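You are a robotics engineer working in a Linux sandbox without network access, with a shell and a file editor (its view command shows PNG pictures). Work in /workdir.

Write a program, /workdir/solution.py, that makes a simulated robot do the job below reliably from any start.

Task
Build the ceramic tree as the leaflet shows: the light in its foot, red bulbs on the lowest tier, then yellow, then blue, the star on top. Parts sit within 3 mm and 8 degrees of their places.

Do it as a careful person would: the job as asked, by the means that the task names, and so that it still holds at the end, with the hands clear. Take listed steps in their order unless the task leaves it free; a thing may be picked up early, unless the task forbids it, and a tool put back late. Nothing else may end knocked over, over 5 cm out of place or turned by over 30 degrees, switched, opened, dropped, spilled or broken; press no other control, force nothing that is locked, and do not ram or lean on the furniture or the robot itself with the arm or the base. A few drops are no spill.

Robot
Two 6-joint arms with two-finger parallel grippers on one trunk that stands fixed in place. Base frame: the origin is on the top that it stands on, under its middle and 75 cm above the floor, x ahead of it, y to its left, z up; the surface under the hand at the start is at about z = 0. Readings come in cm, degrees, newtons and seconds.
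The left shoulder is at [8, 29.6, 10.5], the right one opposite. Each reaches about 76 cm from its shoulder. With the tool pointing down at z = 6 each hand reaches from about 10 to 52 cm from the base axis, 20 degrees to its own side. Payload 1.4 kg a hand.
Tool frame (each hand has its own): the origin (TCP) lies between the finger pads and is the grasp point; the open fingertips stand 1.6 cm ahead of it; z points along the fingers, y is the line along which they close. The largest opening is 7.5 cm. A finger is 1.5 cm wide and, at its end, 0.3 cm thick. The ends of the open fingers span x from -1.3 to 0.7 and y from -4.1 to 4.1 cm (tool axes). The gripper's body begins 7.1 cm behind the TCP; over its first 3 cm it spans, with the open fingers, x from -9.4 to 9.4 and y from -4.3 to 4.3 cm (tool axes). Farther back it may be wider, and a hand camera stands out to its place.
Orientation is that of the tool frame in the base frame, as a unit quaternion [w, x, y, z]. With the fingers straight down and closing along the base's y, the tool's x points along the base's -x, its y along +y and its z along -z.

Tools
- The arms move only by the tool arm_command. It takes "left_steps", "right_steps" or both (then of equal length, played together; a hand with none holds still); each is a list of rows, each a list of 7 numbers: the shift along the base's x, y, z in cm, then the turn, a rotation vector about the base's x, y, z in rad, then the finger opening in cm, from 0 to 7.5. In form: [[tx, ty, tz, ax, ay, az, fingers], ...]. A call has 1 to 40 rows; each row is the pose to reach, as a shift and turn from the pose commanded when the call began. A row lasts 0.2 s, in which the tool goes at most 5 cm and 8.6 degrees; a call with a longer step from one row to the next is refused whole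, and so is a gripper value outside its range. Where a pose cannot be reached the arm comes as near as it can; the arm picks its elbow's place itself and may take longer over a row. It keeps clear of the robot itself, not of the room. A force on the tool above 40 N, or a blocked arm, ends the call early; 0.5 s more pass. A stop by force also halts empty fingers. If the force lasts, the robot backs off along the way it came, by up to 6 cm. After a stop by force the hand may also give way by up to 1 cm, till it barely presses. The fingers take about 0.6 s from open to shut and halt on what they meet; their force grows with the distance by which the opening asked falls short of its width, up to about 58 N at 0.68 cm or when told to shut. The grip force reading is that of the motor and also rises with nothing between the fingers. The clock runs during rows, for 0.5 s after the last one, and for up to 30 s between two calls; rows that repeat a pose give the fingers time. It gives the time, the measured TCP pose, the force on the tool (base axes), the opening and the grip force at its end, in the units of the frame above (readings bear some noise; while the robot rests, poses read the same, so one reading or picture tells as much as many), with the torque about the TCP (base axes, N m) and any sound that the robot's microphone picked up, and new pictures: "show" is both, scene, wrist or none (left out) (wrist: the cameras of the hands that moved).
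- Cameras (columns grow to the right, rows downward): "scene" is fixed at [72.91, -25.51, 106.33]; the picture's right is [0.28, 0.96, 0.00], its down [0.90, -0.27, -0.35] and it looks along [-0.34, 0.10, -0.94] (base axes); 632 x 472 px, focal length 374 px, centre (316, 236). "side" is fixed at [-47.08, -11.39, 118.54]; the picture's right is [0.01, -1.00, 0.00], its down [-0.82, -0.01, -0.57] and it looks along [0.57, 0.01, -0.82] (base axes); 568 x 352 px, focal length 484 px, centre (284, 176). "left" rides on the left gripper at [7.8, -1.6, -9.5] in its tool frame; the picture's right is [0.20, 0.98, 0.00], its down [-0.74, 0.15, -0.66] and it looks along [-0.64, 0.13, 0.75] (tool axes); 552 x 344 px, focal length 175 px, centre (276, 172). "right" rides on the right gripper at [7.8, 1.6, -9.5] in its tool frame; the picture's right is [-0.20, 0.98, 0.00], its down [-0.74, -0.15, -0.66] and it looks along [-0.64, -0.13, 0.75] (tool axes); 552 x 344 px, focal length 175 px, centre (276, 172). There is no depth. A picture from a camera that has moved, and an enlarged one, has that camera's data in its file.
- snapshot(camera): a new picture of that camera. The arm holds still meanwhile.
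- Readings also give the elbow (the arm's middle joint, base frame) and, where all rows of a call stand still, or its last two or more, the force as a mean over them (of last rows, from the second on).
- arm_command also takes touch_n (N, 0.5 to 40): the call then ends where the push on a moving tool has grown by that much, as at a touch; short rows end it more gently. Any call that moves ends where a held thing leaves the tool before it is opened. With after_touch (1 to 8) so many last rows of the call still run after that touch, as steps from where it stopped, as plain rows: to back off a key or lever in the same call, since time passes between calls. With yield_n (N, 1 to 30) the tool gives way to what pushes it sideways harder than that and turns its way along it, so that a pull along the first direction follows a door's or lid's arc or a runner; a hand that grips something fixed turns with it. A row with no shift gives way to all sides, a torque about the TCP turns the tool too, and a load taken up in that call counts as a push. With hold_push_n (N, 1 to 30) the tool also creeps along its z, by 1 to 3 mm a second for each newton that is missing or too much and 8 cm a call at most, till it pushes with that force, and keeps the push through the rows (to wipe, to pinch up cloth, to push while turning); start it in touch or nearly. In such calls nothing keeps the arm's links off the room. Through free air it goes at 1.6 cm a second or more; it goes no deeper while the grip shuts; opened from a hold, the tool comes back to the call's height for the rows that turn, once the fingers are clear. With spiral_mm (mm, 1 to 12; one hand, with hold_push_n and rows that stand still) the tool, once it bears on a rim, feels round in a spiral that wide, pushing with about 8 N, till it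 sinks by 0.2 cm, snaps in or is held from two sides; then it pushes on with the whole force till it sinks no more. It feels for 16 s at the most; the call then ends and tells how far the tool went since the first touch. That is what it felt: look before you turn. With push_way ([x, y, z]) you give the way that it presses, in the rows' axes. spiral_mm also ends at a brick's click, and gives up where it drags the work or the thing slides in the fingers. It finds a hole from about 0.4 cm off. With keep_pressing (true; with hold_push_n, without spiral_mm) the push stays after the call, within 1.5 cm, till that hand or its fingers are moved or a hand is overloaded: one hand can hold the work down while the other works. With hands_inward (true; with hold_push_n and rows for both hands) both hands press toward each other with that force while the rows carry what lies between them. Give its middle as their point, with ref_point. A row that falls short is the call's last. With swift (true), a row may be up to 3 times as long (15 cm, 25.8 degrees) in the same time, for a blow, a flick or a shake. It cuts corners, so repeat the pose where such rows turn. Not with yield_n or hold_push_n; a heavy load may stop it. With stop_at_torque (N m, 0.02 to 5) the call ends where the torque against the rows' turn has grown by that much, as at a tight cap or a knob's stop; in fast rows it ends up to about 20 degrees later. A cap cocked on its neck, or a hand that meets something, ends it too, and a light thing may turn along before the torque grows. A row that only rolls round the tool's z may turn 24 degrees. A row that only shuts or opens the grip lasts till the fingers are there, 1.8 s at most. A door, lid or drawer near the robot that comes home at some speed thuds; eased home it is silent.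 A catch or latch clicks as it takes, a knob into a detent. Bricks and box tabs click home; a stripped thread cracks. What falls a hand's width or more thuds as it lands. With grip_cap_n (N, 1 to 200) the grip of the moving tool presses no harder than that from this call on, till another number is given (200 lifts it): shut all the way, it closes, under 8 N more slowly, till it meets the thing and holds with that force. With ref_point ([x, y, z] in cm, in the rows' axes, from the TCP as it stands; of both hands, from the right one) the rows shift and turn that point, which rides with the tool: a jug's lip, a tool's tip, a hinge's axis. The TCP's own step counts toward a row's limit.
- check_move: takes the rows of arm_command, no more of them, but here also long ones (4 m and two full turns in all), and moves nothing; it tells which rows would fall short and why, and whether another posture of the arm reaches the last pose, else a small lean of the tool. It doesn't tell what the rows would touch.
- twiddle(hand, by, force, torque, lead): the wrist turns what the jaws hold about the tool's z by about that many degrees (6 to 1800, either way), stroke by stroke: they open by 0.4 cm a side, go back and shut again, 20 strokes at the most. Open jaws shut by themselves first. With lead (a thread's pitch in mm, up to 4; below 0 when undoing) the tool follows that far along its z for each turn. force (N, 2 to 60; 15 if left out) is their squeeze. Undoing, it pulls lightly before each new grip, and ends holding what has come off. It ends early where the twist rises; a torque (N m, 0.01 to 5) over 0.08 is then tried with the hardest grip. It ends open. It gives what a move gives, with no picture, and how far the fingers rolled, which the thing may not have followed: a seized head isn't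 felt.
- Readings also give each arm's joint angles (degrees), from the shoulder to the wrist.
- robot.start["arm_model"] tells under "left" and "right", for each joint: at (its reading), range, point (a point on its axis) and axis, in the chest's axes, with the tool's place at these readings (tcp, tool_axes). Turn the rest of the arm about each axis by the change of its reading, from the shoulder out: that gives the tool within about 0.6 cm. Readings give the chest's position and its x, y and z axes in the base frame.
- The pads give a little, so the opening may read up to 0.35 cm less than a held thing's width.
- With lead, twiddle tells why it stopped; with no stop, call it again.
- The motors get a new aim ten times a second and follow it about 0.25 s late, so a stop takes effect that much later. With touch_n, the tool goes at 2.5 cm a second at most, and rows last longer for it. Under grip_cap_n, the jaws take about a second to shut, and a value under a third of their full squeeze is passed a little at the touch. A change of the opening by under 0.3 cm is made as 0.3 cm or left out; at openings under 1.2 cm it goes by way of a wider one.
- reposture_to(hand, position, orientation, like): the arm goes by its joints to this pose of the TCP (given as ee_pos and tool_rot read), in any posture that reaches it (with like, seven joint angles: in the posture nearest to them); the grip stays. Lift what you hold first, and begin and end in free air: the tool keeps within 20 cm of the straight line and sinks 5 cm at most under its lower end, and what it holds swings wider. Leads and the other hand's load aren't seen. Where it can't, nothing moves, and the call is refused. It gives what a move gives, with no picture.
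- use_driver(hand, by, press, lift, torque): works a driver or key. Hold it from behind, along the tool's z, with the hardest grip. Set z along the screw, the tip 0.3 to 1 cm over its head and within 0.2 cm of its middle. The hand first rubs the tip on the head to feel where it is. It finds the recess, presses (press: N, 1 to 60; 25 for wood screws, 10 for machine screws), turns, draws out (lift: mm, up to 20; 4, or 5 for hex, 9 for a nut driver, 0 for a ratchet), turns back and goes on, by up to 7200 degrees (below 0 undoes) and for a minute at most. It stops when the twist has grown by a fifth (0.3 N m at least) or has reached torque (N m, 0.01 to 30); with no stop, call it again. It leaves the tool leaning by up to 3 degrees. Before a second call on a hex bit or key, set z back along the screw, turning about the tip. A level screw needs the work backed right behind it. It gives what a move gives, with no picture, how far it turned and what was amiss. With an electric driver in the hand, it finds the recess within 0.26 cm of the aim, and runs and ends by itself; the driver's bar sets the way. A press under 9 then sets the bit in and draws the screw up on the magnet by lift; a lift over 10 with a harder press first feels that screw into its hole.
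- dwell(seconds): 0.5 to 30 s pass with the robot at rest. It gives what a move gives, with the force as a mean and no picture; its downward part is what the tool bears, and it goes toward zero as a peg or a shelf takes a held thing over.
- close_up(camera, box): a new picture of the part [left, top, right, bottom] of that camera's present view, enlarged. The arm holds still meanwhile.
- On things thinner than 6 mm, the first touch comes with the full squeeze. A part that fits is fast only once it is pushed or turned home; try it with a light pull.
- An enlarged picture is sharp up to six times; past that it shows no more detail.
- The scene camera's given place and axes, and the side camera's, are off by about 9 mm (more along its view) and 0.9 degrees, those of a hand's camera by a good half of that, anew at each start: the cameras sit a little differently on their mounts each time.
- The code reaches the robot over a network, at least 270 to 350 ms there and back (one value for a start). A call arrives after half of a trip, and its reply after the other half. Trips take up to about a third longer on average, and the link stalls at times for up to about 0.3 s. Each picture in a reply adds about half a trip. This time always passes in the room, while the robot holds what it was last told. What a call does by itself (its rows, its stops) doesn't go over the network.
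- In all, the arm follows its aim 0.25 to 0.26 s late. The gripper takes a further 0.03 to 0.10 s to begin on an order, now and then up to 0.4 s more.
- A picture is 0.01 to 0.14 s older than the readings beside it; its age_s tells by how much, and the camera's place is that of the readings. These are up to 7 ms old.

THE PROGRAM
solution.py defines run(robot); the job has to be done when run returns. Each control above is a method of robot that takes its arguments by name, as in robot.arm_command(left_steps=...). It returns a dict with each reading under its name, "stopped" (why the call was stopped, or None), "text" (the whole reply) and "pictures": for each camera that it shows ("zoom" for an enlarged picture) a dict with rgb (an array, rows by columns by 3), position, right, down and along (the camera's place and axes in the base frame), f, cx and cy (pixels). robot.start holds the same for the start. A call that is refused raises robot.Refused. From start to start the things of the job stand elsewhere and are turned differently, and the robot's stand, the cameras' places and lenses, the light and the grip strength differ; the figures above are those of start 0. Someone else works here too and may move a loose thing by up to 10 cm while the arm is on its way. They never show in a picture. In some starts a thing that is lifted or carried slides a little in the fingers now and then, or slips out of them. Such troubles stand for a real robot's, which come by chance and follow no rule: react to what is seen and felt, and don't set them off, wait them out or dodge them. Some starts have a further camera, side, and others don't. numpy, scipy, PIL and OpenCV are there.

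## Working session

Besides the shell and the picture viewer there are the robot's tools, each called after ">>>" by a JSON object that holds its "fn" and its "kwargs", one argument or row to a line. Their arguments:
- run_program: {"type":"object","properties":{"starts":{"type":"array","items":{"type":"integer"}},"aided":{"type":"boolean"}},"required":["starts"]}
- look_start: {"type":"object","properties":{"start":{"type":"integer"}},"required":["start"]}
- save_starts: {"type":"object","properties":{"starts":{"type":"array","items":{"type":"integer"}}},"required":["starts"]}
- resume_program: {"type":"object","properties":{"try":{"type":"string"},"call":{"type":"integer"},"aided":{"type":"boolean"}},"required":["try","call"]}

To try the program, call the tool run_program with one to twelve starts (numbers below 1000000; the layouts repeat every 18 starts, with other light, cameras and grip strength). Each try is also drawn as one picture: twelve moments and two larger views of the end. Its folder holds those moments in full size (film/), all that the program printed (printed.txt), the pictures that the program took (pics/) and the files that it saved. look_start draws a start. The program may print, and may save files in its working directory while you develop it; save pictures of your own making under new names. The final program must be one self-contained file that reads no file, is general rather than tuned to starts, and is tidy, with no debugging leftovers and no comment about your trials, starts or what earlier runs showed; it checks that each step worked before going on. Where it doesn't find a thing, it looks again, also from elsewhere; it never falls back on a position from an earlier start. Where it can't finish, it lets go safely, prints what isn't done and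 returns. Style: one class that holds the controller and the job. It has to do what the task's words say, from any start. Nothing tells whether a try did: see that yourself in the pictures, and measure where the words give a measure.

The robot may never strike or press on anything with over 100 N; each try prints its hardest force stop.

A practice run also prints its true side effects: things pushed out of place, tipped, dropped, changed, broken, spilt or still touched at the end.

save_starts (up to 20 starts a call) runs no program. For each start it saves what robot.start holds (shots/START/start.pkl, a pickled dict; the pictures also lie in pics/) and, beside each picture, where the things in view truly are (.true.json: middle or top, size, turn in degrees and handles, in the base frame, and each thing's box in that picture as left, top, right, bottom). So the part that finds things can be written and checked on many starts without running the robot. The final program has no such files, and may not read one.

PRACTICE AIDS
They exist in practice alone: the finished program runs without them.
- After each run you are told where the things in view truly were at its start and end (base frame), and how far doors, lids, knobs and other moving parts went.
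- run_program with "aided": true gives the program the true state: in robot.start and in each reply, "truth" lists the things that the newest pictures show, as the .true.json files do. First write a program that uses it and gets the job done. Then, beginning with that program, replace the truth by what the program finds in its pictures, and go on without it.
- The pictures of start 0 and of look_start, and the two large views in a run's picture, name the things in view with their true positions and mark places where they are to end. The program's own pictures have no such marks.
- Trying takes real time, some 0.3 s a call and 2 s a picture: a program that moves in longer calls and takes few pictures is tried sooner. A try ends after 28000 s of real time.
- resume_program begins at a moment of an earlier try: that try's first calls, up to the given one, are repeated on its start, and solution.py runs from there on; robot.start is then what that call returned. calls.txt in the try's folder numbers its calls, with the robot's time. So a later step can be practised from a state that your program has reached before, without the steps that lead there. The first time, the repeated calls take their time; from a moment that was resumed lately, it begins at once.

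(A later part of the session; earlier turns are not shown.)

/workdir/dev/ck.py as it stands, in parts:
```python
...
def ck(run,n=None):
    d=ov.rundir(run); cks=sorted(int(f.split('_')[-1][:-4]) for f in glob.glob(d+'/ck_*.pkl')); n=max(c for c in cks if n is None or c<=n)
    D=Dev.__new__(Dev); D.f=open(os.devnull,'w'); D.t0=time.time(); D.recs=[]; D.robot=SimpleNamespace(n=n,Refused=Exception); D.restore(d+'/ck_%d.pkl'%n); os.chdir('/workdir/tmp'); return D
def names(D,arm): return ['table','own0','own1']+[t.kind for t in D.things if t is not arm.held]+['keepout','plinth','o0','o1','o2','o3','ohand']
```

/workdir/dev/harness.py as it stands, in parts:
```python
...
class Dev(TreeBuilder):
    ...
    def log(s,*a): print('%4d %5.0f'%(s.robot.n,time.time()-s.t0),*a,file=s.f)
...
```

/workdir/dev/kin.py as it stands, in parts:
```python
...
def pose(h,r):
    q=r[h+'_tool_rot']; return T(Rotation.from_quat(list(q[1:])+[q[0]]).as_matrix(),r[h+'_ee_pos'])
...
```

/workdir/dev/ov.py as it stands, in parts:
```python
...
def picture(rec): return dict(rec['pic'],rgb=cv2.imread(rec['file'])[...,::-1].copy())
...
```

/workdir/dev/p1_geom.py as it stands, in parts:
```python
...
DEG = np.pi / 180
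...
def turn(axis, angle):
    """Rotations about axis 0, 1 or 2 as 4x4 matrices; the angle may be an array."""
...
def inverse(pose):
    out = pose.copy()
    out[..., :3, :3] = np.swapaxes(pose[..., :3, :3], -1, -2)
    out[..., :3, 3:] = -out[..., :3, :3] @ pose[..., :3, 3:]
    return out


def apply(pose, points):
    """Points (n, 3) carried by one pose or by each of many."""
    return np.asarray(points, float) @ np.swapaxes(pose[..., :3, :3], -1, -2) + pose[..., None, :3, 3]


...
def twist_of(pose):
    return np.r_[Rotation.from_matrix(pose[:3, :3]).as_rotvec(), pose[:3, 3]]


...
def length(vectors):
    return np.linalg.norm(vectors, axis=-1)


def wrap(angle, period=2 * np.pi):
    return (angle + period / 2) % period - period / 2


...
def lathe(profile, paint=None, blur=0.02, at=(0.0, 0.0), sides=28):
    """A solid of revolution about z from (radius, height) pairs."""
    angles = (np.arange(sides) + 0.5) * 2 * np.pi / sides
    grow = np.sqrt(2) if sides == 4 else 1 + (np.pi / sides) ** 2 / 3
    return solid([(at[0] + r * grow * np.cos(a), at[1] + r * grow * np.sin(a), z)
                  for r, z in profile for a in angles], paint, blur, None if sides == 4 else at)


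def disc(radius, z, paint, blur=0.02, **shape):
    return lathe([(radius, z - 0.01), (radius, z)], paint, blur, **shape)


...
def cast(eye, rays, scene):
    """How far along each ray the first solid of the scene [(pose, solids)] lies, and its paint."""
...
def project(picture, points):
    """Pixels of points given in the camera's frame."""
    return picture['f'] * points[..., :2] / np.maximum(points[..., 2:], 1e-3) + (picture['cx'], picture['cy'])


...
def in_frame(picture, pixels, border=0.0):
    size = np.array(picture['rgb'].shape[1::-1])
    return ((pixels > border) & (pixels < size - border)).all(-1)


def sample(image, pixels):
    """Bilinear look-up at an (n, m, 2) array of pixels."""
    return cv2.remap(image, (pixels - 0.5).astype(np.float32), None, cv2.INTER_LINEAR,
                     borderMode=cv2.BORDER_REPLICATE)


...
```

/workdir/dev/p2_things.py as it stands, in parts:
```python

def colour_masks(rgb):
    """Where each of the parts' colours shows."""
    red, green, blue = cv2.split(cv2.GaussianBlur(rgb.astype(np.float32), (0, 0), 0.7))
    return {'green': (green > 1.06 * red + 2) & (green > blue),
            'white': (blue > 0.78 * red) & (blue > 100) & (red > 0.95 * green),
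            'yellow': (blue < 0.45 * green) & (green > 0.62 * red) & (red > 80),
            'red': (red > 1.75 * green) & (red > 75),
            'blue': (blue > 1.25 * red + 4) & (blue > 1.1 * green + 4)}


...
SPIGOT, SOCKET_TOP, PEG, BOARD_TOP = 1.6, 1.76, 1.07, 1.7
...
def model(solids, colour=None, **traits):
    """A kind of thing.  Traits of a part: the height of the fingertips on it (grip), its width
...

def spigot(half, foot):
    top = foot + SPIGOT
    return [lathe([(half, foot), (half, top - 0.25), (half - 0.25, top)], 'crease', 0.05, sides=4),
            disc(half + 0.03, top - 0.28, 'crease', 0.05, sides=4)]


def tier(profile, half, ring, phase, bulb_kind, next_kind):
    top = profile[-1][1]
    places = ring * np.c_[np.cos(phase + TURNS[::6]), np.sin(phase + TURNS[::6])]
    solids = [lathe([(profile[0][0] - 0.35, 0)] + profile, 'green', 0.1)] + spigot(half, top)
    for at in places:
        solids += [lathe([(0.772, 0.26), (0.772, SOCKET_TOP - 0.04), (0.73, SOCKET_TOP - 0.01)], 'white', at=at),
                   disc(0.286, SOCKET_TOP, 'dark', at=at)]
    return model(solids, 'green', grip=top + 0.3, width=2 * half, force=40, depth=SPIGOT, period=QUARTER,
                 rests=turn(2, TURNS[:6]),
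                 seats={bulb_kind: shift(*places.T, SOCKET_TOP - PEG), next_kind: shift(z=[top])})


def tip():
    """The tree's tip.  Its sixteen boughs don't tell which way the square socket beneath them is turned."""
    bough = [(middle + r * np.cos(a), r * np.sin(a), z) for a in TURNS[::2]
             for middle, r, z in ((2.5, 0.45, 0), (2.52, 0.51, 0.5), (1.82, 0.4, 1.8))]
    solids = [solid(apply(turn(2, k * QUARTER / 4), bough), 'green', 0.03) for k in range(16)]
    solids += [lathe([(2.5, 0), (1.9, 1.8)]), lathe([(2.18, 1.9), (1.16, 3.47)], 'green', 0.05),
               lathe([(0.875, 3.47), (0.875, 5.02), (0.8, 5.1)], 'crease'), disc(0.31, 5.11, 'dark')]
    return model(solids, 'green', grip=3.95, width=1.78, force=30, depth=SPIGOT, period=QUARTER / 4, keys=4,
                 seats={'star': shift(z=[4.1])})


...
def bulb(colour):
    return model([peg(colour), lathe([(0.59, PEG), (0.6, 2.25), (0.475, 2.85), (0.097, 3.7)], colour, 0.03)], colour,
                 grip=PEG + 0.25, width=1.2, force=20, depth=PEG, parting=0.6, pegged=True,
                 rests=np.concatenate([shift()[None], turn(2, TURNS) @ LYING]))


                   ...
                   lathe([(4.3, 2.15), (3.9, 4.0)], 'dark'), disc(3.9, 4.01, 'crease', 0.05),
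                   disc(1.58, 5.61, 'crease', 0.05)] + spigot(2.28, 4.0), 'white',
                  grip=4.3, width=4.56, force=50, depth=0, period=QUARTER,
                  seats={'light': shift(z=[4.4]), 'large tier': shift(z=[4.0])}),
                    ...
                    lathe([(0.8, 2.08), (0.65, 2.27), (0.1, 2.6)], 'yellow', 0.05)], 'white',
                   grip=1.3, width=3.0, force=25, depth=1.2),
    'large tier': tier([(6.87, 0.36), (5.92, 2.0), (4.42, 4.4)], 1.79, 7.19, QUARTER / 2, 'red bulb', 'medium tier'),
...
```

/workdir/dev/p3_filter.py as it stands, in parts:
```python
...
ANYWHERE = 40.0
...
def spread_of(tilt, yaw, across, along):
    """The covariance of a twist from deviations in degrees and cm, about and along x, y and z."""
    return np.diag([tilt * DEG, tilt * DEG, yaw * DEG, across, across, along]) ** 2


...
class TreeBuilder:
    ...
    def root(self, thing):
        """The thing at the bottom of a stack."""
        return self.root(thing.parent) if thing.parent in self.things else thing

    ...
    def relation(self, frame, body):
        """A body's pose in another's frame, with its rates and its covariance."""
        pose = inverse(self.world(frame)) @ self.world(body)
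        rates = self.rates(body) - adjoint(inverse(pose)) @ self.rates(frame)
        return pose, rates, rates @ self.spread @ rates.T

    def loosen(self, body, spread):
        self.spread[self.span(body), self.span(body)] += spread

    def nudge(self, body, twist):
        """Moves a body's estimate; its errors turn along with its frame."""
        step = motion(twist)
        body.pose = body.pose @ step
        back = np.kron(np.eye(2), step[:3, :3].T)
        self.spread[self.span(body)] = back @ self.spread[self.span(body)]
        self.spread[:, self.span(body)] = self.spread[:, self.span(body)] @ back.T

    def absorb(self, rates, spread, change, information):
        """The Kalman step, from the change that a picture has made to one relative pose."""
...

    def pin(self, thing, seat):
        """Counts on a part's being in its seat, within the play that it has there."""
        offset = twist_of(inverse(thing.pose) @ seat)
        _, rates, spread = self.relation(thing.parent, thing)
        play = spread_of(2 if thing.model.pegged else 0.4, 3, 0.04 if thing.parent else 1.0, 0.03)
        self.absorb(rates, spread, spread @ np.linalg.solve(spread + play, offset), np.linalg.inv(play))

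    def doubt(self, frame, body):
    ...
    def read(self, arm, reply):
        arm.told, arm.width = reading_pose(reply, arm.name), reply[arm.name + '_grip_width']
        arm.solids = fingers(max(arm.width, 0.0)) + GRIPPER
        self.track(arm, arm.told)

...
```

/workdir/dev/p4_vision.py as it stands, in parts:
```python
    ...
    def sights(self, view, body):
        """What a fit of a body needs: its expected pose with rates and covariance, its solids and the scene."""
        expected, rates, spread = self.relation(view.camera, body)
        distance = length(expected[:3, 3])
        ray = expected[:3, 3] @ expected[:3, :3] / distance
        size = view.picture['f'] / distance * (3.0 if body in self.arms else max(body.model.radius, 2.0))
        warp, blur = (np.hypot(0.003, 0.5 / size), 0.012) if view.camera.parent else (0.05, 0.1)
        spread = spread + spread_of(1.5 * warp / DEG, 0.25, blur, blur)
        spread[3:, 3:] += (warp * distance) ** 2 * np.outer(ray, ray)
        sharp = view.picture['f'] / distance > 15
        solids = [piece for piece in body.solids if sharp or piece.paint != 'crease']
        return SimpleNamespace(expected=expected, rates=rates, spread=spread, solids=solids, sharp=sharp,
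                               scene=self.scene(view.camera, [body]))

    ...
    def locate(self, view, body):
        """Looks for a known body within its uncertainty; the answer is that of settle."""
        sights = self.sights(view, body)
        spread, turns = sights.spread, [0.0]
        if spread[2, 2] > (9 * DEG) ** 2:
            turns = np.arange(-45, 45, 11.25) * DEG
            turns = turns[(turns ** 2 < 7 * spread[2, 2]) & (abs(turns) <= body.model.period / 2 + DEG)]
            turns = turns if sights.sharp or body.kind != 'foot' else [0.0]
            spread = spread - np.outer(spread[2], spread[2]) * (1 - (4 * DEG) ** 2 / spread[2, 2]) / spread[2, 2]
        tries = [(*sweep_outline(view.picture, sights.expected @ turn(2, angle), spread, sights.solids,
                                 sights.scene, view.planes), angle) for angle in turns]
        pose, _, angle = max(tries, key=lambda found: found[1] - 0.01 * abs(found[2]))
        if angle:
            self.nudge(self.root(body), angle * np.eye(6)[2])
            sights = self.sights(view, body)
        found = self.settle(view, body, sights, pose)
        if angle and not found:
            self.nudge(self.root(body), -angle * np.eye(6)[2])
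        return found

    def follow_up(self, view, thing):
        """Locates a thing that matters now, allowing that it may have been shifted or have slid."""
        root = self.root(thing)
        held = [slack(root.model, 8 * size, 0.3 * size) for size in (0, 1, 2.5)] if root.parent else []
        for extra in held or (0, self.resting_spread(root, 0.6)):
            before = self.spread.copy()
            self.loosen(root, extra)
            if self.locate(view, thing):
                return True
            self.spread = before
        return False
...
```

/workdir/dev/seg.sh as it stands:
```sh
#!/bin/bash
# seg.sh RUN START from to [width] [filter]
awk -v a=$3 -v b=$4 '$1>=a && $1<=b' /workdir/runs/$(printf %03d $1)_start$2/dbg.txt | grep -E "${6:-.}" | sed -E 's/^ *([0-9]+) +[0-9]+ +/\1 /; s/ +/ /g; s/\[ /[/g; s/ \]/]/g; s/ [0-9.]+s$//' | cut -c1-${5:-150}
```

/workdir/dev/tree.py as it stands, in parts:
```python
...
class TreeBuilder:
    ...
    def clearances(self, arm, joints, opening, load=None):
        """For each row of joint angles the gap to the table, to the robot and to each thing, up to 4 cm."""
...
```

```bash
cd /workdir && cat dev/p9_job.py; cat dev/fyaw.py; cat dev/harness.py; cat dev/build.sh dev/stub.sh dev/final.sh
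```

```text
    # ------------------------------------------------------------ the job

    def refind(self, thing):
        """Seeks a host that is not where it was; a bare one is forgotten and found like any other part."""
        root = self.root(thing)
        if not any(guest.seat is not None for guest in self.guests(root)):
            return self.lose(root)
        for double in [other for other in self.things if other.kind == root.kind and other is not root]:
            self.forget(double)
        self.loosen(root, self.resting_spread(root, 4.0))
        for arm in self.arms:
            self.park(arm)
        for view in self.close_ups(thing, 2.5):
            self.locate(view, thing)
        self.inspect(thing)

    def close_ups(self, thing, zoom):
        """Enlarged pictures of a thing from the fixed cameras."""
        for camera in self.cameras:
            if camera.parent is None:
                middle = project(camera.picture, apply(inverse(camera.pose), [self.top_of(thing)]))[0]
                yield self.shoot(camera, middle, zoom)

    def empty_seats(self, kind, host_kind):
        host = self.one(host_kind)
        taken = [guest.seat for guest in self.guests(host) if guest.kind == kind] if host else []
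        return [seat for seat in range(len(MODELS[host_kind].seats[kind])) if seat not in taken]

    def undone(self):
        return [step for step in STEPS if self.empty_seats(*step)]

    def next_leg(self, kind, host):
        held = [arm.held for arm in self.arms if arm.held]
        goals = [goal for seat in self.empty_seats(kind, host.kind)
                 for goal in self.stations(MODELS[kind], host, host.model.seats[kind][seat], seat)]
        return self.plan(held or self.loose(kind), goals)

    def advance(self, kind, host_kind):
        """Carries one part one leg of its way toward a seat of this step."""
        if self.one(host_kind) is None:
            return self.search(host_kind)
        if not self.loose(kind):
            return self.search(kind)
        leg = self.next_leg(kind, self.one(host_kind))
        if leg is None:
            raise LookupError(f'no {kind} can be brought to its place')
        leg.thing.failures += 1
        if leg.arm.held is None:
            self.pick(leg.arm, leg.thing, leg.tilt)
        self.put(leg.arm, leg.station)
        leg.thing.failures -= 1

    def recover(self):
        """Gets the hands free of whatever they are near, after a step that went wrong."""
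        for arm in self.arms:
            if self.has_lost(arm):
                self.lose(arm.held)
                self.release(arm, 3.0)
            if self.clearances(arm, arm.joints[None], arm.width, arm.held).min() < 2:
                self.lift(arm, 4)

    def audit(self):
        """Looks the finished tree over; a bulb or the star that is gone from it has to be put in again."""
        pegs = [(thing, thing.sightings) for thing in self.things if thing.model.pegged and thing.seat is not None]
        for arm in self.arms:
            self.park(arm)
        for view in self.close_ups(self.one('medium tier'), 4):
            self.study(view)
        for thing, sightings in pegs:
            if thing.sightings == sightings and not self.inspect(thing):
                self.lose(thing)

    def attempt(self, step, *arguments):
        """Runs a step; gives the trouble that has cut it short, or None."""
        try:
            step(*arguments)
        except (RuntimeError, LookupError, self.robot.Refused) as trouble:
            print(f'Trouble: {trouble}.')
            return trouble
        return None

    def work_through(self):
        """Does the steps that are left, recovering from mishaps as long as there is some progress."""
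        mishaps = 0
        while self.undone() and mishaps < 14:
            seated = sum(thing.seat is not None for thing in self.things)
            trouble = self.attempt(self.advance, *self.undone()[0])
            if trouble:
                self.attempt(self.recover)
            mishaps += 5 if isinstance(trouble, LookupError) else 1
            mishaps *= sum(thing.seat is not None for thing in self.things) <= seated

    def set_aside(self, arm):
        """Puts what a hand still holds in a free place."""
        stops = self.stops(arm.held)
        for stop in stops:
            stop.onward = 0.0
        leg = self.plan([arm.held], stops)
        if leg:
            self.put(arm, leg.station)

    def set_down(self, arm):
        """Lowers what a hand still holds straight down till it touches, and lets it go there."""
        drop = self.outline_points(arm.held)[:, 2].min() + 0.3
        self.attempt(lambda: self.follow(arm, self.line(arm, shift(z=-drop) @ arm.pose, 0.5), False, touch_n=8))
        self.lose(arm.held)
        self.release(arm, arm.width + GAPE)
        self.lift(arm, 5)

    def build(self):
        """The whole job; it ends with the hands empty and clear, and tells what is left undone."""
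        self.attempt(self.explore)
        self.work_through()
        if not self.undone():
            self.attempt(self.audit)
            self.work_through()
        for arm in self.arms:
            for way in (self.set_aside, self.set_down):
                if arm.held:
                    self.attempt(way, arm)
            self.attempt(self.park, arm)
        for kind, host_kind in self.undone():
            print(f'Not done: {len(self.empty_seats(kind, host_kind))} x {kind} on the {host_kind}.')
        if not self.undone():
            print('The tree is built.')


def run(robot):
    TreeBuilder(robot).build()
import sys; sys.path[:0]=['/workdir/dev','/workdir']
from harness import *
import ov,layouts
def radon(pic,pose,scene,r0=1.75,r1=3.3,z=5.4,px=0.05):
    g=np.arange(-r1,r1+1e-6,px); X,Y=np.meshgrid(g,g); P=apply(pose,np.c_[X.ravel(),Y.ravel(),np.full(X.size,z)])
    pix=project(pic,P); scale=pic['f']/pose[2,3]
    im=cv2.GaussianBlur(np.log(pic['rgb'].astype(np.float32).sum(2)+30),(0,0),max(.6,scale*px*.7))
    patch=sample(im,pix.reshape(*X.shape,2))
    ok=(in_frame(pic,pix,3)&(cast(np.zeros(3),P,scene)[0]>length(P))).reshape(X.shape)&(np.hypot(X,Y)>r0)&(np.hypot(X,Y)<r1)
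    ok=cv2.erode(np.uint8(ok),np.ones((5,5)))>0
    gy,gx=np.gradient(patch); m=np.hypot(gx,gy)+0.03; gx,gy,x,y=(gx/m)[ok],(gy/m)[ok],X[ok],Y[ok]
    sc=[]
    for a in np.arange(180)*DEG:
        c,s=np.cos(a),np.sin(a); R=np.bincount(((x*c+y*s+r1)/px).astype(int),gx*c+gy*s,200)
        sc.append((R**2).sum())
    sc=np.reshape(sc,(2,90)).sum(0); return sc
for n in map(int,sys.argv[2:]):
    R=ov.load('%s:%d'%(sys.argv[1],n)); true=[t for t in layouts.things(n%18) if 'foot' in t['name']][0]; ty=[v for k,v in true.items() if 'yaw' in k or 'deg' in k][0]
    out=''; k0=0
    for k in sorted(R):
        rec=R[k]; f=[f for f in rec['fits'] if f[0]=='foot' and f[3]]
        if not f or k0>=9: continue
        pic=ov.picture(rec); pose=f[0][2]; scale=pic['f']/length(pose[:3,3])
        if scale<11: continue
        back=inverse(rec['eye']); scene=[(back@p,MODELS[kd].solids) for kd,p in rec['state'] if kd not in('foot','leaflet')]
        scene+=[(back@tool_pose(np.array([6,30*sd,0.])+e[12:],rd+e[:6]+e[6:12]),fingers(max(w,0))+GRIPPER) for sd,(rd,e,w) in zip((1,-1),rec['arms'])]
        sc=radon(pic,pose,scene); y=yaw_of(rec['eye']@pose)/DEG; k0+=1
        out+=' %d%s%.0f:%.0f/%.0f(%.1f)'%(k,rec['cam'][:2],scale,wrap(y-ty,90),wrap(y+sc.argmax()-ty,90),sc.max()/np.median(sc))
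    print(n,out,flush=True)
"""dev wrapper: logging, records of fits, checkpoints"""
import io,contextlib,sys,time,pickle,os,traceback,importlib.util
import numpy as np
np.set_printoptions(precision=2,suppress=True,linewidth=200)
import tree
from tree import *
class Proxy:
    def __init__(s,robot,log): s.robot=robot; s.start=robot.start; s.Refused=robot.Refused; s.n=0; s.npic=0; s.log=log; s.last=None; s.truth=None; s.t=0; s.clock=0; s.cap=1300; s.lastmove=None
    def __getattr__(s,name):
        f=getattr(s.robot,name)
        def call(**k):
            if s.n>s.cap: raise SystemError('dev cap')
            t=time.time(); r=f(**k); s.t+=time.time()-t; s.n+=1; s.last=r
            if 'truth' in r: s.truth=r['truth']
            if 'clock' in r: s.clock=r['clock']
            if name=='arm_command':
                s.lastmove=r
                for l in r['text'].split('\n'):
                    if not l.startswith(('clock','left_','right_','chest','left joints','right joints')) and l.strip(): s.log('   TEXT',l[:200])
            return r
        return call
class Dev(TreeBuilder):
    verbose=1
    def __init__(s,robot):
        s.f=open('dbg.txt','w',buffering=1); s.t0=time.time(); s.recs=[]; s.moves=[]; s.real=robot
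        s.robot=Proxy(robot,s.log); super().__init__(s.robot)
    def log(s,*a): print('%4d %5.0f'%(s.robot.n,time.time()-s.t0),*a,file=s.f)
    def shoot(s,camera,*a,**k):
        v=super().shoot(camera,*a,**k); v.n=s.robot.n; v.fits=[]
        s.recs.append(dict(n=v.n,cam=camera.name,pic={k:v for k,v in v.picture.items() if k!='rgb'},fits=v.fits,eye=s.world(camera),
            state=[(t.kind,s.world(t)) for t in s.things],arms=[(a.reading.copy(),a.errors.copy(),a.width) for a in s.arms],truth=s.robot.last.get('truth')))
        return v
    def settle(s,view,body,sights,pose):
        keep={}; fo=tree.fit_outline
        def spy(*a): keep['fit']=fo(*a); return keep['fit']
        tree.fit_outline=spy
        try: r=super().settle(view,body,sights,pose)
        finally: tree.fit_outline=fo
        fit=keep['fit']; kind=getattr(body,'kind','hand')
        if fit is not None and hasattr(view,'fits'):
            ch=twist_of(inverse(sights.expected)@fit.pose); chi=ch@np.linalg.solve(sights.spread,ch)
            view.fits.append((kind,body.slot,fit.pose,r,fit.share,chi,fit.count,fit.information,sights.expected,getattr(body.parent,'name',getattr(body.parent,'kind',None))))
        return r
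    def study(s,view,targets=()):
        before=list(s.things); t=time.time(); r=super().study(view,targets)
        short=lambda k:k.replace(' bulb','').replace(' tier','')
        s.log('  pic',view.camera.name,'f%d'%view.picture['f'],' '.join('%s%s:%.2f/%.0f'%('' if f[3] else '!',short(f[0]),f[4],f[5]) for f in view.fits),'%.1fs'%(time.time()-t),
              *['+%s%s'%(short(x.kind),x.pose[:3,3].round(1)) for x in s.things if not any(x is y for y in before)],*['-%s%s'%(short(x.kind),x.pose[:3,3].round(1)) for x in before if not any(x is y for y in s.things)])
        return r
    def follow(s,arm,path,free=True,**k):
        goal=tool_pose(arm.base,path[-1]); d=goal[:3,3]-arm.pose[:3,3]; caller=sys._getframe(1).f_code.co_name
        super().follow(arm,path,free,**k)
        if caller!='route': s.log('  '+caller,d,'miss',arm.pose[:3,3]-goal[:3,3],'F',np.array(s.robot.lastmove[arm.name+'_contact_force']).round(0),'w',arm.width)
    def route(s,arm,goal,opening=None):
        t=time.time(); super().route(arm,goal,opening); s.log('  route',arm.name,arm.pose[:3,3].round(1),(arm.joints/DEG).round(0),'miss',arm.pose[:3,3]-tool_pose(arm.base,goal)[:3,3])
    def grip(s,arm,force):
        super().grip(arm,force); s.log('  grip ->',arm.width,s.robot.lastmove[arm.name+'_grip_force'])
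    def release(s,arm,opening):
        p=arm.pose[:3,3].copy(); super().release(arm,opening); s.log('  release ->',arm.width,arm.pose[:3,3]-p)
    def advance(s,*a):
        s.checkpoint()
        try: super().advance(*a)
        finally: s.close(False)
    def attempt(s,step,*a):
        with contextlib.redirect_stdout(io.StringIO()): t=super().attempt(step,*a)
        if t: s.log('MISHAP',step.__name__,type(t).__name__,t,*(traceback.format_exception(t)[-3:] if isinstance(t,(IndexError,KeyError)) else ()))
        return t
    def plan(s,things,goals):
        t=time.time(); p=super().plan(things,goals)
        if p is None: return None
        st=p.station
        s.log('PLAN',p.thing.kind,s.world(p.thing)[:3,3].round(1),p.arm.name,'tilt %.0f cost %.1f'%(p.tilt/DEG,p.cost),'->',getattr(st.host,'kind','table'),st.seat,(s.world(st.host)@st.pose)[:3,3].round(1),'%.1fs'%(time.time()-t))
        return p
    def probe(s,thing,host,seat,tag):
        rel,_,S=s.relation(host,thing); off=s.world(thing)[:3,3]-(s.world(host)@seat)[:3,3]; rel=inverse(seat)@rel
        s.log('  REL',tag,off,'tilt',rel[:2,2]/DEG,'yaw %.1f'%(yaw_of(rel)/DEG),'sd',np.sqrt(np.diag(S))[3:],'host',s.world(host)[:3,3],'ht %.1f'%(np.arccos(min(1,s.world(host)[2,2]))/DEG))
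    def search(s,*k): s.log('SEARCH',k[0] if len(k)==1 else [x for x in set(k) if len(s.loose(x))!=k.count(x)]); super().search(*k)
    def audit(s): s.checkpoint(); s.log('AUDIT'); super().audit()
    def dump(s):
        for t in s.things:
            W=s.world(t); s.log('   ',t.kind,W[:3,3],'yaw %.0f tilt %.1f'%(yaw_of(W)/DEG,np.arccos(min(1,W[2,2]))/DEG),'seen',t.sightings,'sd',np.sqrt(np.diag(s.relation(None,t)[2]))[2:5]*(57,1,1))
        for a in s.arms: s.log('   ',a.name,a.errors[:6]/DEG,'sd',np.sqrt(np.diag(s.spread))[a.slot:a.slot+6]/DEG,'cam',twist_of(inverse(a.camera.given)@a.camera.pose)*(57,57,57,1,1,1))
    def checkpoint(s):
        pickle.dump({k:getattr(s,k) for k in s.__dict__ if k not in('f','t0','recs','moves','real','robot')},open('ck_%d.pkl'%s.robot.n,'wb'))
    def restore(s,path):
        s.__dict__.update(pickle.load(open(path,'rb'))); s.robot.n=int(path.split('_')[-1][:-4])
        for t in s.things: t.model=MODELS[t.kind]; t.solids=t.model.solids
    def close(s,end=True):
        if end: s.dump(); s.log('END robot time %.0f clock %.0f'%(s.robot.t,s.robot.clock))
        pickle.dump(s.recs,open('recs.pkl','wb'))
def session(robot,body,ck=None):
    D=Dev(robot)
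    try:
        if ck: D.restore(ck)
        body(D)
    except Exception: D.log(traceback.format_exc()); print('EXC',traceback.format_exc().split('\n')[-2])
    finally: D.close()
#!/bin/bash
cd /workdir/dev && cat p[1-9]_*.py > tree.py && python3 -m py_compile tree.py
#!/bin/bash
cd /workdir && bash dev/build.sh && cat > solution.py <<F
import sys; sys.path.insert(0,'/workdir/dev')
from harness import *
def run(robot): session(robot,lambda D:D.build())
F
#!/bin/bash
cd /workdir && bash dev/build.sh && grep -v "self.probe(" dev/tree.py > solution.py && python3 -m py_compile solution.py && wc -l solution.py
```

```bash
cd /workdir && sed -n 305,325p dev/p1_geom.py; ls dev runs | head -120; cat dev/mis.py dev/ck.py dev/feas.py dev/layouts.py
```

```text
        return pose, 0.0
    values, vectors = np.linalg.eigh(spread)
    root = vectors * np.sqrt(np.maximum(values, 0))
    flow = np.stack([edge_rates(picture, pose, edge, way) @ root for way in np.eye(2)], 1)
    values, vectors = np.linalg.eigh(np.einsum('nia,nib->ab', flow, flow) / len(flow))
    root, flow, sigma = root @ vectors, flow @ vectors, np.sqrt(np.maximum(values, 1e-9))
    finest = 1.4 ** np.round(np.log(max(1.0, 0.13 * edge.scale.mean())) / np.log(1.4))
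    centre, limits = np.zeros(6), np.where(sigma > 0.1 * sigma[-1], 3.6 * sigma, 0)
    while True:
        step = finest
        while np.prod(2 * np.floor(limits / step) + 1) > 5000:
            step *= 1.4
        counts = (limits / step).astype(int)
        grid = centre + (np.indices(2 * counts + 1).reshape(6, -1).T - counts) * step / sigma
        grid = grid[(grid ** 2).sum(1) < max(14, centre @ centre + 1)]
        total, count = np.zeros(len(grid)), 6.0
        for paint in set(edge.paint):
            if (paint, step) not in planes:
                plane = picture['rgb'].astype(np.float32) @ np.float32(PAINTS[paint])
                planes[paint, step] = cv2.GaussianBlur(plane, (0, 0), 0.6 * step)
            some = np.flatnonzero(edge.paint == paint)
dev:
P.pkl
P2.pkl
P3.pkl
V.pkl
V2.pkl
V3.pkl
__pycache__
base.py
build.sh
cal0.py
cal1.py
cal13.pkl
ck.py
col0.py
crop.py
feas.py
final.sh
fing0.py
fit0.py
fit2.py
fit2v.py
fr0.py
fr1.py
fr2.py
fr3.py
fr4.py
fyaw.py
harness.py
kin.py
layouts.py
leaf0.py
leaf1.py
leaf2.py
leaf3.py
mast.py
mast2.py
mis.py
mv0.py
mv1.py
mv2.py
ortho.py
ov.py
p1_geom.py
p2_things.py
p3_filter.py
p4_vision.py
p5_motion.py
p6_job.py
p7_plan.py
p8_hands.py
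p9_job.py
rep3.sh
replay.py
rexp.py
rexp.sh
seg.sh
sfit.py
sfit_fing.py
sfit_fing2.py
sfit_parts.py
sfit_parts2.py
shapes0.py
stack.py
stub.sh
sview.py
t_off.py
t_start.py
tips.py
tree.py

runs:
002_start14
004_start16
005_start12
006_start13
007_start12
008_start31
009_start11
010_start11
011_start11
012_start11
013_start11
013_start14
014_start11
015_start11
015_start14
015_start15
015_start7
016_start11
017_start0
017_start1
017_start10
017_start12
017_start13
017_start2
017_start3
017_start4
017_start5
017_start6
017_start8
017_start9
018_start18
018_start19
018_start21
018_start22
018_start25
018_start26
018_start27
018_start28
018_start29
018_start30
018_start31
018_start32
"""mis.py RUN [starts] : the mishaps of each try, with the leg in which they came"""
import sys,glob,re
for d in sorted(glob.glob('/workdir/runs/%03d_start*'%int(sys.argv[1])),key=lambda d:int(d.split('start')[1])):
    n=int(d.split('start')[1])
    if sys.argv[2:] and str(n) not in sys.argv[2:]: continue
    out=[]; last=None; end=''
    for l in open(d+'/dbg.txt'):
        w=l.split()
        if len(w)<3 or not w[0].isdigit():
            if 'Error' in l: out.append('EXC '+l.strip()[:80])
            continue
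        if w[2]=='MISHAP':
            m=re.sub(r'\b(the|has|is|does|its|RuntimeError) ','',' '.join(w[4:]))[:52]
            if m==last: out[-1]+='+'
            else: out.append('%s:%s%s'%(w[0],'' if w[3]=='advance' else w[3]+' ',m))
            last=m
        if w[2]=='PLAN' and ('-> table' in l or '-> board' in l) and not (len(out)>1 and 'relay' in out[-2] and out[-1].split(':')[0]==w[0]): out.append(w[0]+':relay '+w[3])
        if w[2]=='END': end=w[0]
    print('%d(L%d) n=%s'%(n,n%18,end),' | '.join(out))
import sys; sys.path[:0]=['/workdir/dev','/workdir']
from harness import *
import ov,glob
def ck(run,n=None):
    d=ov.rundir(run); cks=sorted(int(f.split('_')[-1][:-4]) for f in glob.glob(d+'/ck_*.pkl')); n=max(c for c in cks if n is None or c<=n)
    D=Dev.__new__(Dev); D.f=open(os.devnull,'w'); D.t0=time.time(); D.recs=[]; D.robot=SimpleNamespace(n=n,Refused=Exception); D.restore(d+'/ck_%d.pkl'%n); os.chdir('/workdir/tmp'); return D
def names(D,arm): return ['table','own0','own1']+[t.kind for t in D.things if t is not arm.held]+['keepout','plinth','o0','o1','o2','o3','ohand']
"""feas.py RUN start... : plays the planner through, teleporting the parts"""
import sys; sys.path[:0]=['/workdir/dev','/workdir']
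from rexp import *
import io,contextlib
def get(run,n):
    f='/workdir/tmp/feas_%s_%d.pkl'%(run,n)
    if not os.path.exists(f):
        with contextlib.redirect_stdout(io.StringIO()): D=replay(run,n,999)
        for a in D.arms: D.choose_rest(a); D.track(a,tool_pose(a.mount,a.rest))
        D.robot.n=0; D.checkpoint(); os.rename('ck_0.pkl',f)
    D=Dev(SimpleNamespace(start=pickle.load(open('/workdir/shots/%d/start.pkl'%n,'rb')),Refused=Exception)); D.f=open(os.devnull,'w')
    D.__dict__.update(pickle.load(open(f,'rb')))
    for t in D.things: t.model=MODELS[t.kind]; t.solids=t.model.solids
    return D
def through(D):
    out=''; hops=0
    for kind,hk in STEPS:
        while D.one(hk) and D.empty_seats(kind,hk):
            if not D.loose(kind):
                out+=' ?'+kind[:3]; seat=D.empty_seats(kind,hk)[0]; t=D.add_thing(kind,MODELS[hk].seats[kind][seat],np.eye(6)*1e-4); t.parent=D.one(hk); t.seat=seat; continue
            leg=D.next_leg(kind,D.one(hk)) if hops<4 else None
            if leg is None:
                t=D.loose(kind)[0]; out+=' NONE:%s%s'%(kind[:3],t.pose[:2,3].round()); t.parent=D.one(hk); t.seat=D.empty_seats(kind,hk)[0]; t.pose=MODELS[hk].seats[kind][t.seat]; hops=0; continue
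            t,st=leg.thing,leg.station; t.parent,t.pose,t.seat=st.host,st.pose@turn(2,st.turns[0]),st.seat; hops=0 if st.seat is not None else hops+1
            out+=' %s%s%.0f/%.0f'%(kind[:2] if st.seat is not None else '>'+kind[:2],leg.arm.name[0].upper(),leg.tilt/DEG,leg.cost)
    return out
if __name__=='__main__':
    os.chdir('/workdir/tmp'); os.makedirs('f%d'%os.getpid(),exist_ok=True); os.chdir('f%d'%os.getpid())
    for n in sys.argv[2:]:
        D=get(sys.argv[1],int(n)); f=D.one('foot'); print(n,f.pose[:2,3].round() if f else None,through(D),flush=True)
import json,glob,cv2,numpy as np
def things(n):
    out={}
    for m in [k for k in glob.glob('/workdir/shots/*') if int(k.split('/')[-1])%18==n]:
        for f in glob.glob(m+'/pics/*.true.json'):
            for t in json.load(open(f))['things']:
                out[(t['name'],round(t['centre'][0]),round(t['centre'][1]))]=t
    return list(out.values())
if __name__=='__main__':
    S=3.3; ims=[]
    for n in range(18):
        im=np.full((330,400,3),235,np.uint8); px=lambda x,y:(int(200-y*S*1.),int(290-x*S))
        for y in (30,-30): cv2.circle(im,px(6,y),10,(0,0,0),-1); cv2.circle(im,px(6,y),int(50*S),(190,190,190),1)
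        cv2.circle(im,px(0,0),14,(90,90,90),-1)
        T=things(n)
        for t in T:
            nm=t['name']; c=(0,0,255) if 'red' in nm else (0,190,230) if 'yellow' in nm else (255,0,0) if 'blue' in nm else (30,60,120) if 'foot' in nm else (255,0,255) if 'light' in nm else (0,128,255) if 'star' in nm else (0,130,0)
            r=max(2,int(max(t['size'][:2])/2*S)) if 'bulb' not in nm else 2
            cv2.circle(im,px(*t['centre'][:2]),r,c,-1)
            if 'bulb' in nm and t['tilt']>5: cv2.circle(im,px(*t['centre'][:2]),6,c,1)
            if 'star' in nm:
                a=np.radians(t['yaw']+90); d=np.array([np.cos(a),np.sin(a)])*18
                cv2.line(im,px(*(np.array(t['centre'][:2])-d)),px(*(np.array(t['centre'][:2])+d)),c,1)
        cv2.putText(im,'%d (%d)'%(n,len(T)),(3,15),0,.5,(0,0,0),1); cv2.rectangle(im,(0,0),(399,329),(0,0,0)); ims.append(im)
    ims+= [np.zeros_like(ims[0])]*2
    cv2.imwrite('/workdir/tmp/lay.png',np.vstack([np.hstack(ims[i:i+5]) for i in range(0,20,5)]))
```

```bash
cd /workdir && python3 dev/mis.py 18 2>&1 | cut -c1-220 | head -120
```

```text
18(L0) n=128 119:large tier not go into place | 124:right hand not see work | 124:LookupError no large tier can be brought to place++ | 125:<lambda> right arm was stopped: stopped in row 16 (right hand
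19(L1) n=333 156:right arm not come to aim | 302:right arm falls short | 303:relay small | 316:left arm no free route | 317:relay small+ | 318:relay small+ | 319:relay small+ | 320:relay small+ | 321:relay small+ | 322:r
21(L3) n=467 103:large tier not go into place+ | 149:relay large+ | 201:relay large+ | 255:relay large+ | 315:relay large+ | 377:relay large | 405:right hand not see work | 457:large tier not go into place | 458:relay la
22(L4) n=462 149:large tier not go into place+ | 191:relay large | 221:right arm was stopped: stopped in row 5 (right hand) | 270:large tier not go into place+ | 310:relay large+ | 368:relay large+ | 422:relay large | 45
25(L7) n=249 248:LookupError no yellow bulb can be brought to place++
26(L8) n=351 311:yellow bulb not go into place+ | 347:relay yellow | 347:yellow bulb cannot be put down as it held++++++++++++ | 348:<lambda> right arm was stopped: stopped in row 14 (right hand
27(L9) n=529 72:light not go into place+ | 100:relay light | 178:large tier not go into place+ | 212:relay large+ | 268:relay large+ | 316:relay large+ | 364:relay large+ | 413:relay large+ | 470:relay large+ | 520:relay
28(L10) n=177 173:left arm no free route+ | 173:relay red | 173:red bulb cannot be put down as it held++++++++++++
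29(L11) n=168 64:large tier not where it was | 116:large tier not go into place | 163:right hand lost sight of work | 164:LookupError no large tier can be brought to place+ | 165:<lambda> right arm was stopped: stopped i
30(L12) n=544 113:light not go into place | 246:right hand not see work | 502:blue bulb not go into place+ | 540:relay blue | 540:blue bulb cannot be put down as it held++++++++++++ | 541:<lambda> right arm was stopped: 
31(L13) n=220 167:relay red | 215:red bulb not go into place | 216:relay red | 216:red bulb cannot be put down as it held+++++++++++++ | 217:<lambda> left arm was stopped: stopped in row 14 (left hand):
32(L14) n=359 355:blue bulb cannot be put down as it held+ | 355:relay blue+ | 355:relay blue++++++++++++
```

```bash
cd /workdir && cp -r dev tmp/dev_bak18 && python3 - <<'E'
import re
def sub(f,a,b,n=1):
    s=open('dev/'+f).read(); assert s.count(a)==n,(f,a,s.count(a)); open('dev/'+f,'w').write(s.replace(a,b))
sub('p1_geom.py','''def colour_masks(rgb):''','''def square_turn(picture, pose, scene):
    """By how much the foot's square spigot is turned from a pose; None where the picture doesn't tell.

    Its faint straight edges add up when the picture, laid flat on its top, is summed along them.
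    """
    cell, inner, outer, height = 0.05, 1.75, 3.3, 5.4
    x, y = np.meshgrid(*2 * [np.arange(-outer, outer, cell)])
    points = apply(pose, np.c_[x.ravel(), y.ravel(), np.full(x.size, height)])
    pixels, scale = project(picture, points), picture['f'] / length(pose[:3, 3])
    if scale < 12:
        return None
    shown = in_frame(picture, pixels, 3) & (cast(np.zeros(3), points, scene)[0] > length(points))
    ring = (np.hypot(x, y) > inner) & (np.hypot(x, y) < outer)
    used = cv2.erode(np.uint8(ring & shown.reshape(x.shape)), np.ones((5, 5))) > 0
    if used.sum() < 0.3 * ring.sum():
        return None
    shade = cv2.GaussianBlur(np.log(np.float32(picture['rgb']).sum(2) + 30), (0, 0), max(0.6, 0.7 * cell * scale))
    slopes = np.stack(np.gradient(sample(shade, pixels.reshape(*x.shape, 2)))[::-1], -1)[used]
    slopes, places = slopes / (length(slopes)[:, None] + 0.03), np.c_[x[used], y[used]]
    score = np.reshape([(np.bincount(np.int32((places @ way + outer) / cell), slopes @ way) ** 2).sum()
                        for way in turn(2, np.arange(180) * DEG)[:, :2, 0]], (2, 90)).sum(0)
    return wrap(score.argmax() * DEG, np.pi / 2) if score.max() > 3.5 * np.median(score) else None


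def colour_masks(rgb):''')
sub('p2_things.py','''def spigot(half, foot):
    top = foot + SPIGOT
    return [lathe([(half, foot), (half, top - 0.25), (half - 0.25, top)], 'crease', 0.05, sides=4),
            disc(half + 0.03, top - 0.28, 'crease', 0.05, sides=4)]''','''def spigot(half, foot, paint='crease'):
    top = foot + SPIGOT
    return [lathe([(half, foot), (half, top - 0.25), (half - 0.25, top)], paint, 0.05, sides=4),
            disc(half + 0.03, top - 0.28, paint, 0.05, sides=4)]''')
sub('p2_things.py','spigot(2.28, 4.0)','spigot(2.28, 4.0, None)')
sub('p2_things.py','grip=top + 0.3,','grip=top + 0.45,')
sub('p2_things.py','grip=3.95,','grip=4.05,')
sub('p2_things.py','grip=PEG + 0.25,','grip=PEG + 0.55,')
sub('p2_things.py','grip=4.3,','grip=4.45,')
sub('p2_things.py','grip=1.3, width=3.0','grip=1.55, width=3.0')
sub('p3_filter.py','''    def pin(self, thing, seat):
        """Counts on a part's being in its seat, within the play that it has there."""
        offset = twist_of(inverse(thing.pose) @ seat)
        _, rates, spread = self.relation(thing.parent, thing)
        play = spread_of(2 if thing.model.pegged else 0.4, 3, 0.04 if thing.parent else 1.0, 0.03)
        self.absorb(rates, spread, spread @ np.linalg.solve(spread + play, offset), np.linalg.inv(play))
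''','''    def measure(self, frame, body, offset, noise):
        """Takes in that a body lies by a twist off its estimate in another's frame, true to within some noise."""
        _, rates, spread = self.relation(frame, body)
        self.absorb(rates, spread, spread @ np.linalg.solve(spread + noise, offset), np.linalg.inv(noise))

    def pin(self, thing, seat):
        """Counts on a part's being in its seat, within the play that it has there."""
        play = spread_of(2 if thing.model.pegged else 0.4, 3, 0.04, 0.03)
        self.measure(thing.parent, thing, twist_of(inverse(thing.pose) @ seat), play)
''')
sub('p4_vision.py','''        if spread[2, 2] > (9 * DEG) ** 2:
            turns = np.arange(-45, 45, 11.25) * DEG
            turns = turns[(turns ** 2 < 7 * spread[2, 2]) & (abs(turns) <= body.model.period / 2 + DEG)]
            turns = turns if sights.sharp or body.kind != 'foot' else [0.0]
''','''        foot = body in self.things and body.kind == 'foot'
        if spread[2, 2] > (9 * DEG) ** 2 and not foot:
            turns = np.arange(-45, 45, 11.25) * DEG
            turns = turns[(turns ** 2 < 7 * spread[2, 2]) & (abs(turns) <= body.model.period / 2 + DEG)]
''')
sub('p4_vision.py','''            self.nudge(self.root(body), -angle * np.eye(6)[2])
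        return found
''','''            self.nudge(self.root(body), -angle * np.eye(6)[2])
        if found and foot:
            self.read_square(view, body, sights.scene)
        return found

    def read_square(self, view, foot, scene):
        """Learns how the foot is turned, which only its spigot shows."""
        angle = square_turn(view.picture, self.relation(view.camera, foot)[0], scene)
        if angle is not None:
            if abs(angle) > 4 * DEG:
                self.loosen(foot, spread_of(0, 30, 0, 0))
            self.measure(view.camera, foot, angle * np.eye(6)[2], spread_of(90, 1, ANYWHERE, ANYWHERE))
''')
sub('p4_vision.py','''        sharp = view.picture['f'] / distance > 15
        solids = [piece for piece in body.solids if sharp or piece.paint != 'crease']
        return SimpleNamespace(expected=expected, rates=rates, spread=spread, solids=solids, sharp=sharp,
''','''        sharp = view.picture['f'] / distance > 15
        solids = [piece for piece in body.solids if sharp or piece.paint != 'crease']
        return SimpleNamespace(expected=expected, rates=rates, spread=spread, solids=solids,
''')
E
cat > /tmp/t.py <<'E'
import sys; sys.path[:0]=['/workdir/dev']
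from ck import *
for run,n in (('18:19',317),('18:28',173)):
    D=ck(run,n)
    arm=[a for a in D.arms if a.held][0]
    print(run,D.robot.n,arm.name,arm.held.kind,(arm.joints/DEG).round(),arm.pose[:3,3])
    c=D.clearances(arm,arm.joints[None],arm.width,arm.held)[:,0]
    print({k:round(v,1) for k,v in zip(names(D,arm),c) if v<3.9})
E
bash dev/build.sh; export OMP_NUM_THREADS=1 OPENBLAS_NUM_THREADS=1; python3 /tmp/t.py; bash dev/seg.sh 18 19 285 320 170 'PLAN|MISHAP|route|TEXT|grip'; echo; bash dev/seg.sh 18 28 150 175 170 'PLAN|MISHAP|route|TEXT|grip|slide'|head -30
```

```text
18:19 317 left small tier [-71.  60.  20.  82.  34.  60.] [ 17.22 -21.96  11.07]
{'large tier': np.float64(2.1), 'medium tier': np.float64(2.1), 'yellow bulb': np.float64(2.9), 'red bulb': np.float64(2.3), 'plinth': np.float64(-1.6), 'o0': np.float64(2.9)}
18:28 173 left red bulb [-19.  28.  80.  59.  -1.  -4.] [44.92 16.63  7.76]
{}
298 PLAN small tier [16.9 -22.5 0.] right tilt -52 cost 10.4 -> medium tier 0 [27.7 -29.8 12.4]
300 route right [16.3 -22. 11.] [92. 4. 132. 88. 31. -29.] miss [-0.15 0. -0.2]
302 TEXT right hand out of reach, approached as far as the arm can: row 5 (row 5: the arm would meet the robot's body; short by 0.9 cm and 0.0 degrees)
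302 MISHAP advance RuntimeError the right arm falls short
303 PLAN small tier [16.9 -22.5 0.] left tilt 38 cost 15.7 -> table None [28. 12. 0.]
305 route right [25.9 -46.7 40.4] [-39. -25. 75. 65. 2. 0.] miss [-0. 0.11 0.05]
306 route left [17.1 -22.2 10.6] [-71. 58. 25. 78. 33. 59.] miss [-0.04 0.02 0.24]
314 grip -> 2.06 36.8
316 MISHAP advance RuntimeError the left arm has no free route
317 PLAN small tier [16.9 -22.3 5.8] left tilt 38 cost 10.6 -> table None [28. 12. 0.]
317 MISHAP advance RuntimeError the left arm has no free route
318 PLAN small tier [16.9 -22.3 5.8] left tilt 38 cost 10.6 -> table None [28. 12. 0.]
318 MISHAP advance RuntimeError the left arm has no free route
319 PLAN small tier [16.9 -22.3 5.8] left tilt 38 cost 10.6 -> table None [28. 12. 0.]
319 MISHAP advance RuntimeError the left arm has no free route
320 PLAN small tier [16.9 -22.3 5.8] left tilt 38 cost 10.6 -> table None [28. 12. 0.]
320 MISHAP advance RuntimeError the left arm has no free route

153 slide [0. -0. -1.59] miss [-0.02 -0.02 1.24] F [0. -1. 5.] w 1.08
154 slide [0. -0. 1.2] miss [0.02 0.05 0.04] F [-0. 3. -1.] w 1.08
161 slide [0. 0. -1.9] miss [0.01 -0.02 0.4] F [-1. -2. 4.] w 1.08
163 slide [0. 0. 4.38] miss [0.01 -0.22 0.26] F [-0. 3. -2.] w 1.78
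164 PLAN red bulb [45.2 16.5 -0.] left tilt 15 cost 4.0 -> large tier 1 [8.3 -7.4 4.8]
165 route left [45.1 16.6 8.1] [-20. 27. 81. 57. -2. -4.] miss [-0.02 0.08 -0.57]
167 slide [-0.09 -0.07 -3.24] miss [-0.07 -0.1 0.19] F [1. 1. 2.] w 2.77
169 slide [-0.05 0.16 -3.02] miss [-0.05 0.02 -0.13] F [-2. 1. -0.] w 2.77
171 grip -> 1.09 23.9
172 slide [0. -0. 6.] miss [-0.11 0.03 -0.68] F [0. 0. -1.] w 1.09
173 MISHAP advance RuntimeError the left arm has no free route
173 PLAN red bulb [45.1 16.6 5.4] left tilt 15 cost 2.5 -> large tier 1 [8.3 -7.4 4.8]
173 MISHAP advance RuntimeError the left arm has no free route
173 PLAN red bulb [45.1 16.6 5.4] left tilt 15 cost 13.1 -> board None [37.4 8.3 0.7]
173 MISHAP advance RuntimeError the red bulb cannot be put down as it is held
173 PLAN red bulb [45.1 16.6 5.4] left tilt 15 cost 13.1 -> board None [37.4 8.3 0.7]
173 MISHAP advance RuntimeError the red bulb cannot be put down as it is held
173 PLAN red bulb [45.1 16.6 5.4] left tilt 15 cost 13.1 -> board None [37.4 8.3 0.7]
173 MISHAP advance RuntimeError the red bulb cannot be put down as it is held
173 PLAN red bulb [45.1 16.6 5.4] left tilt 15 cost 13.1 -> board None [37.4 8.3 0.7]
173 MISHAP advance RuntimeError the red bulb cannot be put down as it is held
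173 PLAN red bulb [45.1 16.6 5.4] left tilt 15 cost 13.1 -> board None [37.4 8.3 0.7]
173 MISHAP advance RuntimeError the red bulb cannot be put down as it is held
173 PLAN red bulb [45.1 16.6 5.4] left tilt 15 cost 13.1 -> board None [37.4 8.3 0.7]
173 MISHAP advance RuntimeError the red bulb cannot be put down as it is held
173 PLAN red bulb [45.1 16.6 5.4] left tilt 15 cost 13.1 -> board None [37.4 8.3 0.7]
173 MISHAP advance RuntimeError the red bulb cannot be put down as it is held
173 PLAN red bulb [45.1 16.6 5.4] left tilt 15 cost 13.1 -> board None [37.4 8.3 0.7]
173 MISHAP advance RuntimeError the red bulb cannot be put down as it is held
173 PLAN red bulb [45.1 16.6 5.4] left tilt 15 cost 13.1 -> board None [37.4 8.3 0.7]Traceback (most recent call last):
  File "<stdin>", line 4, in <module>
  File "<stdin>", line 3, in sub
AssertionError: ('p1_geom.py', 'def colour_masks(rgb):', 0)
```

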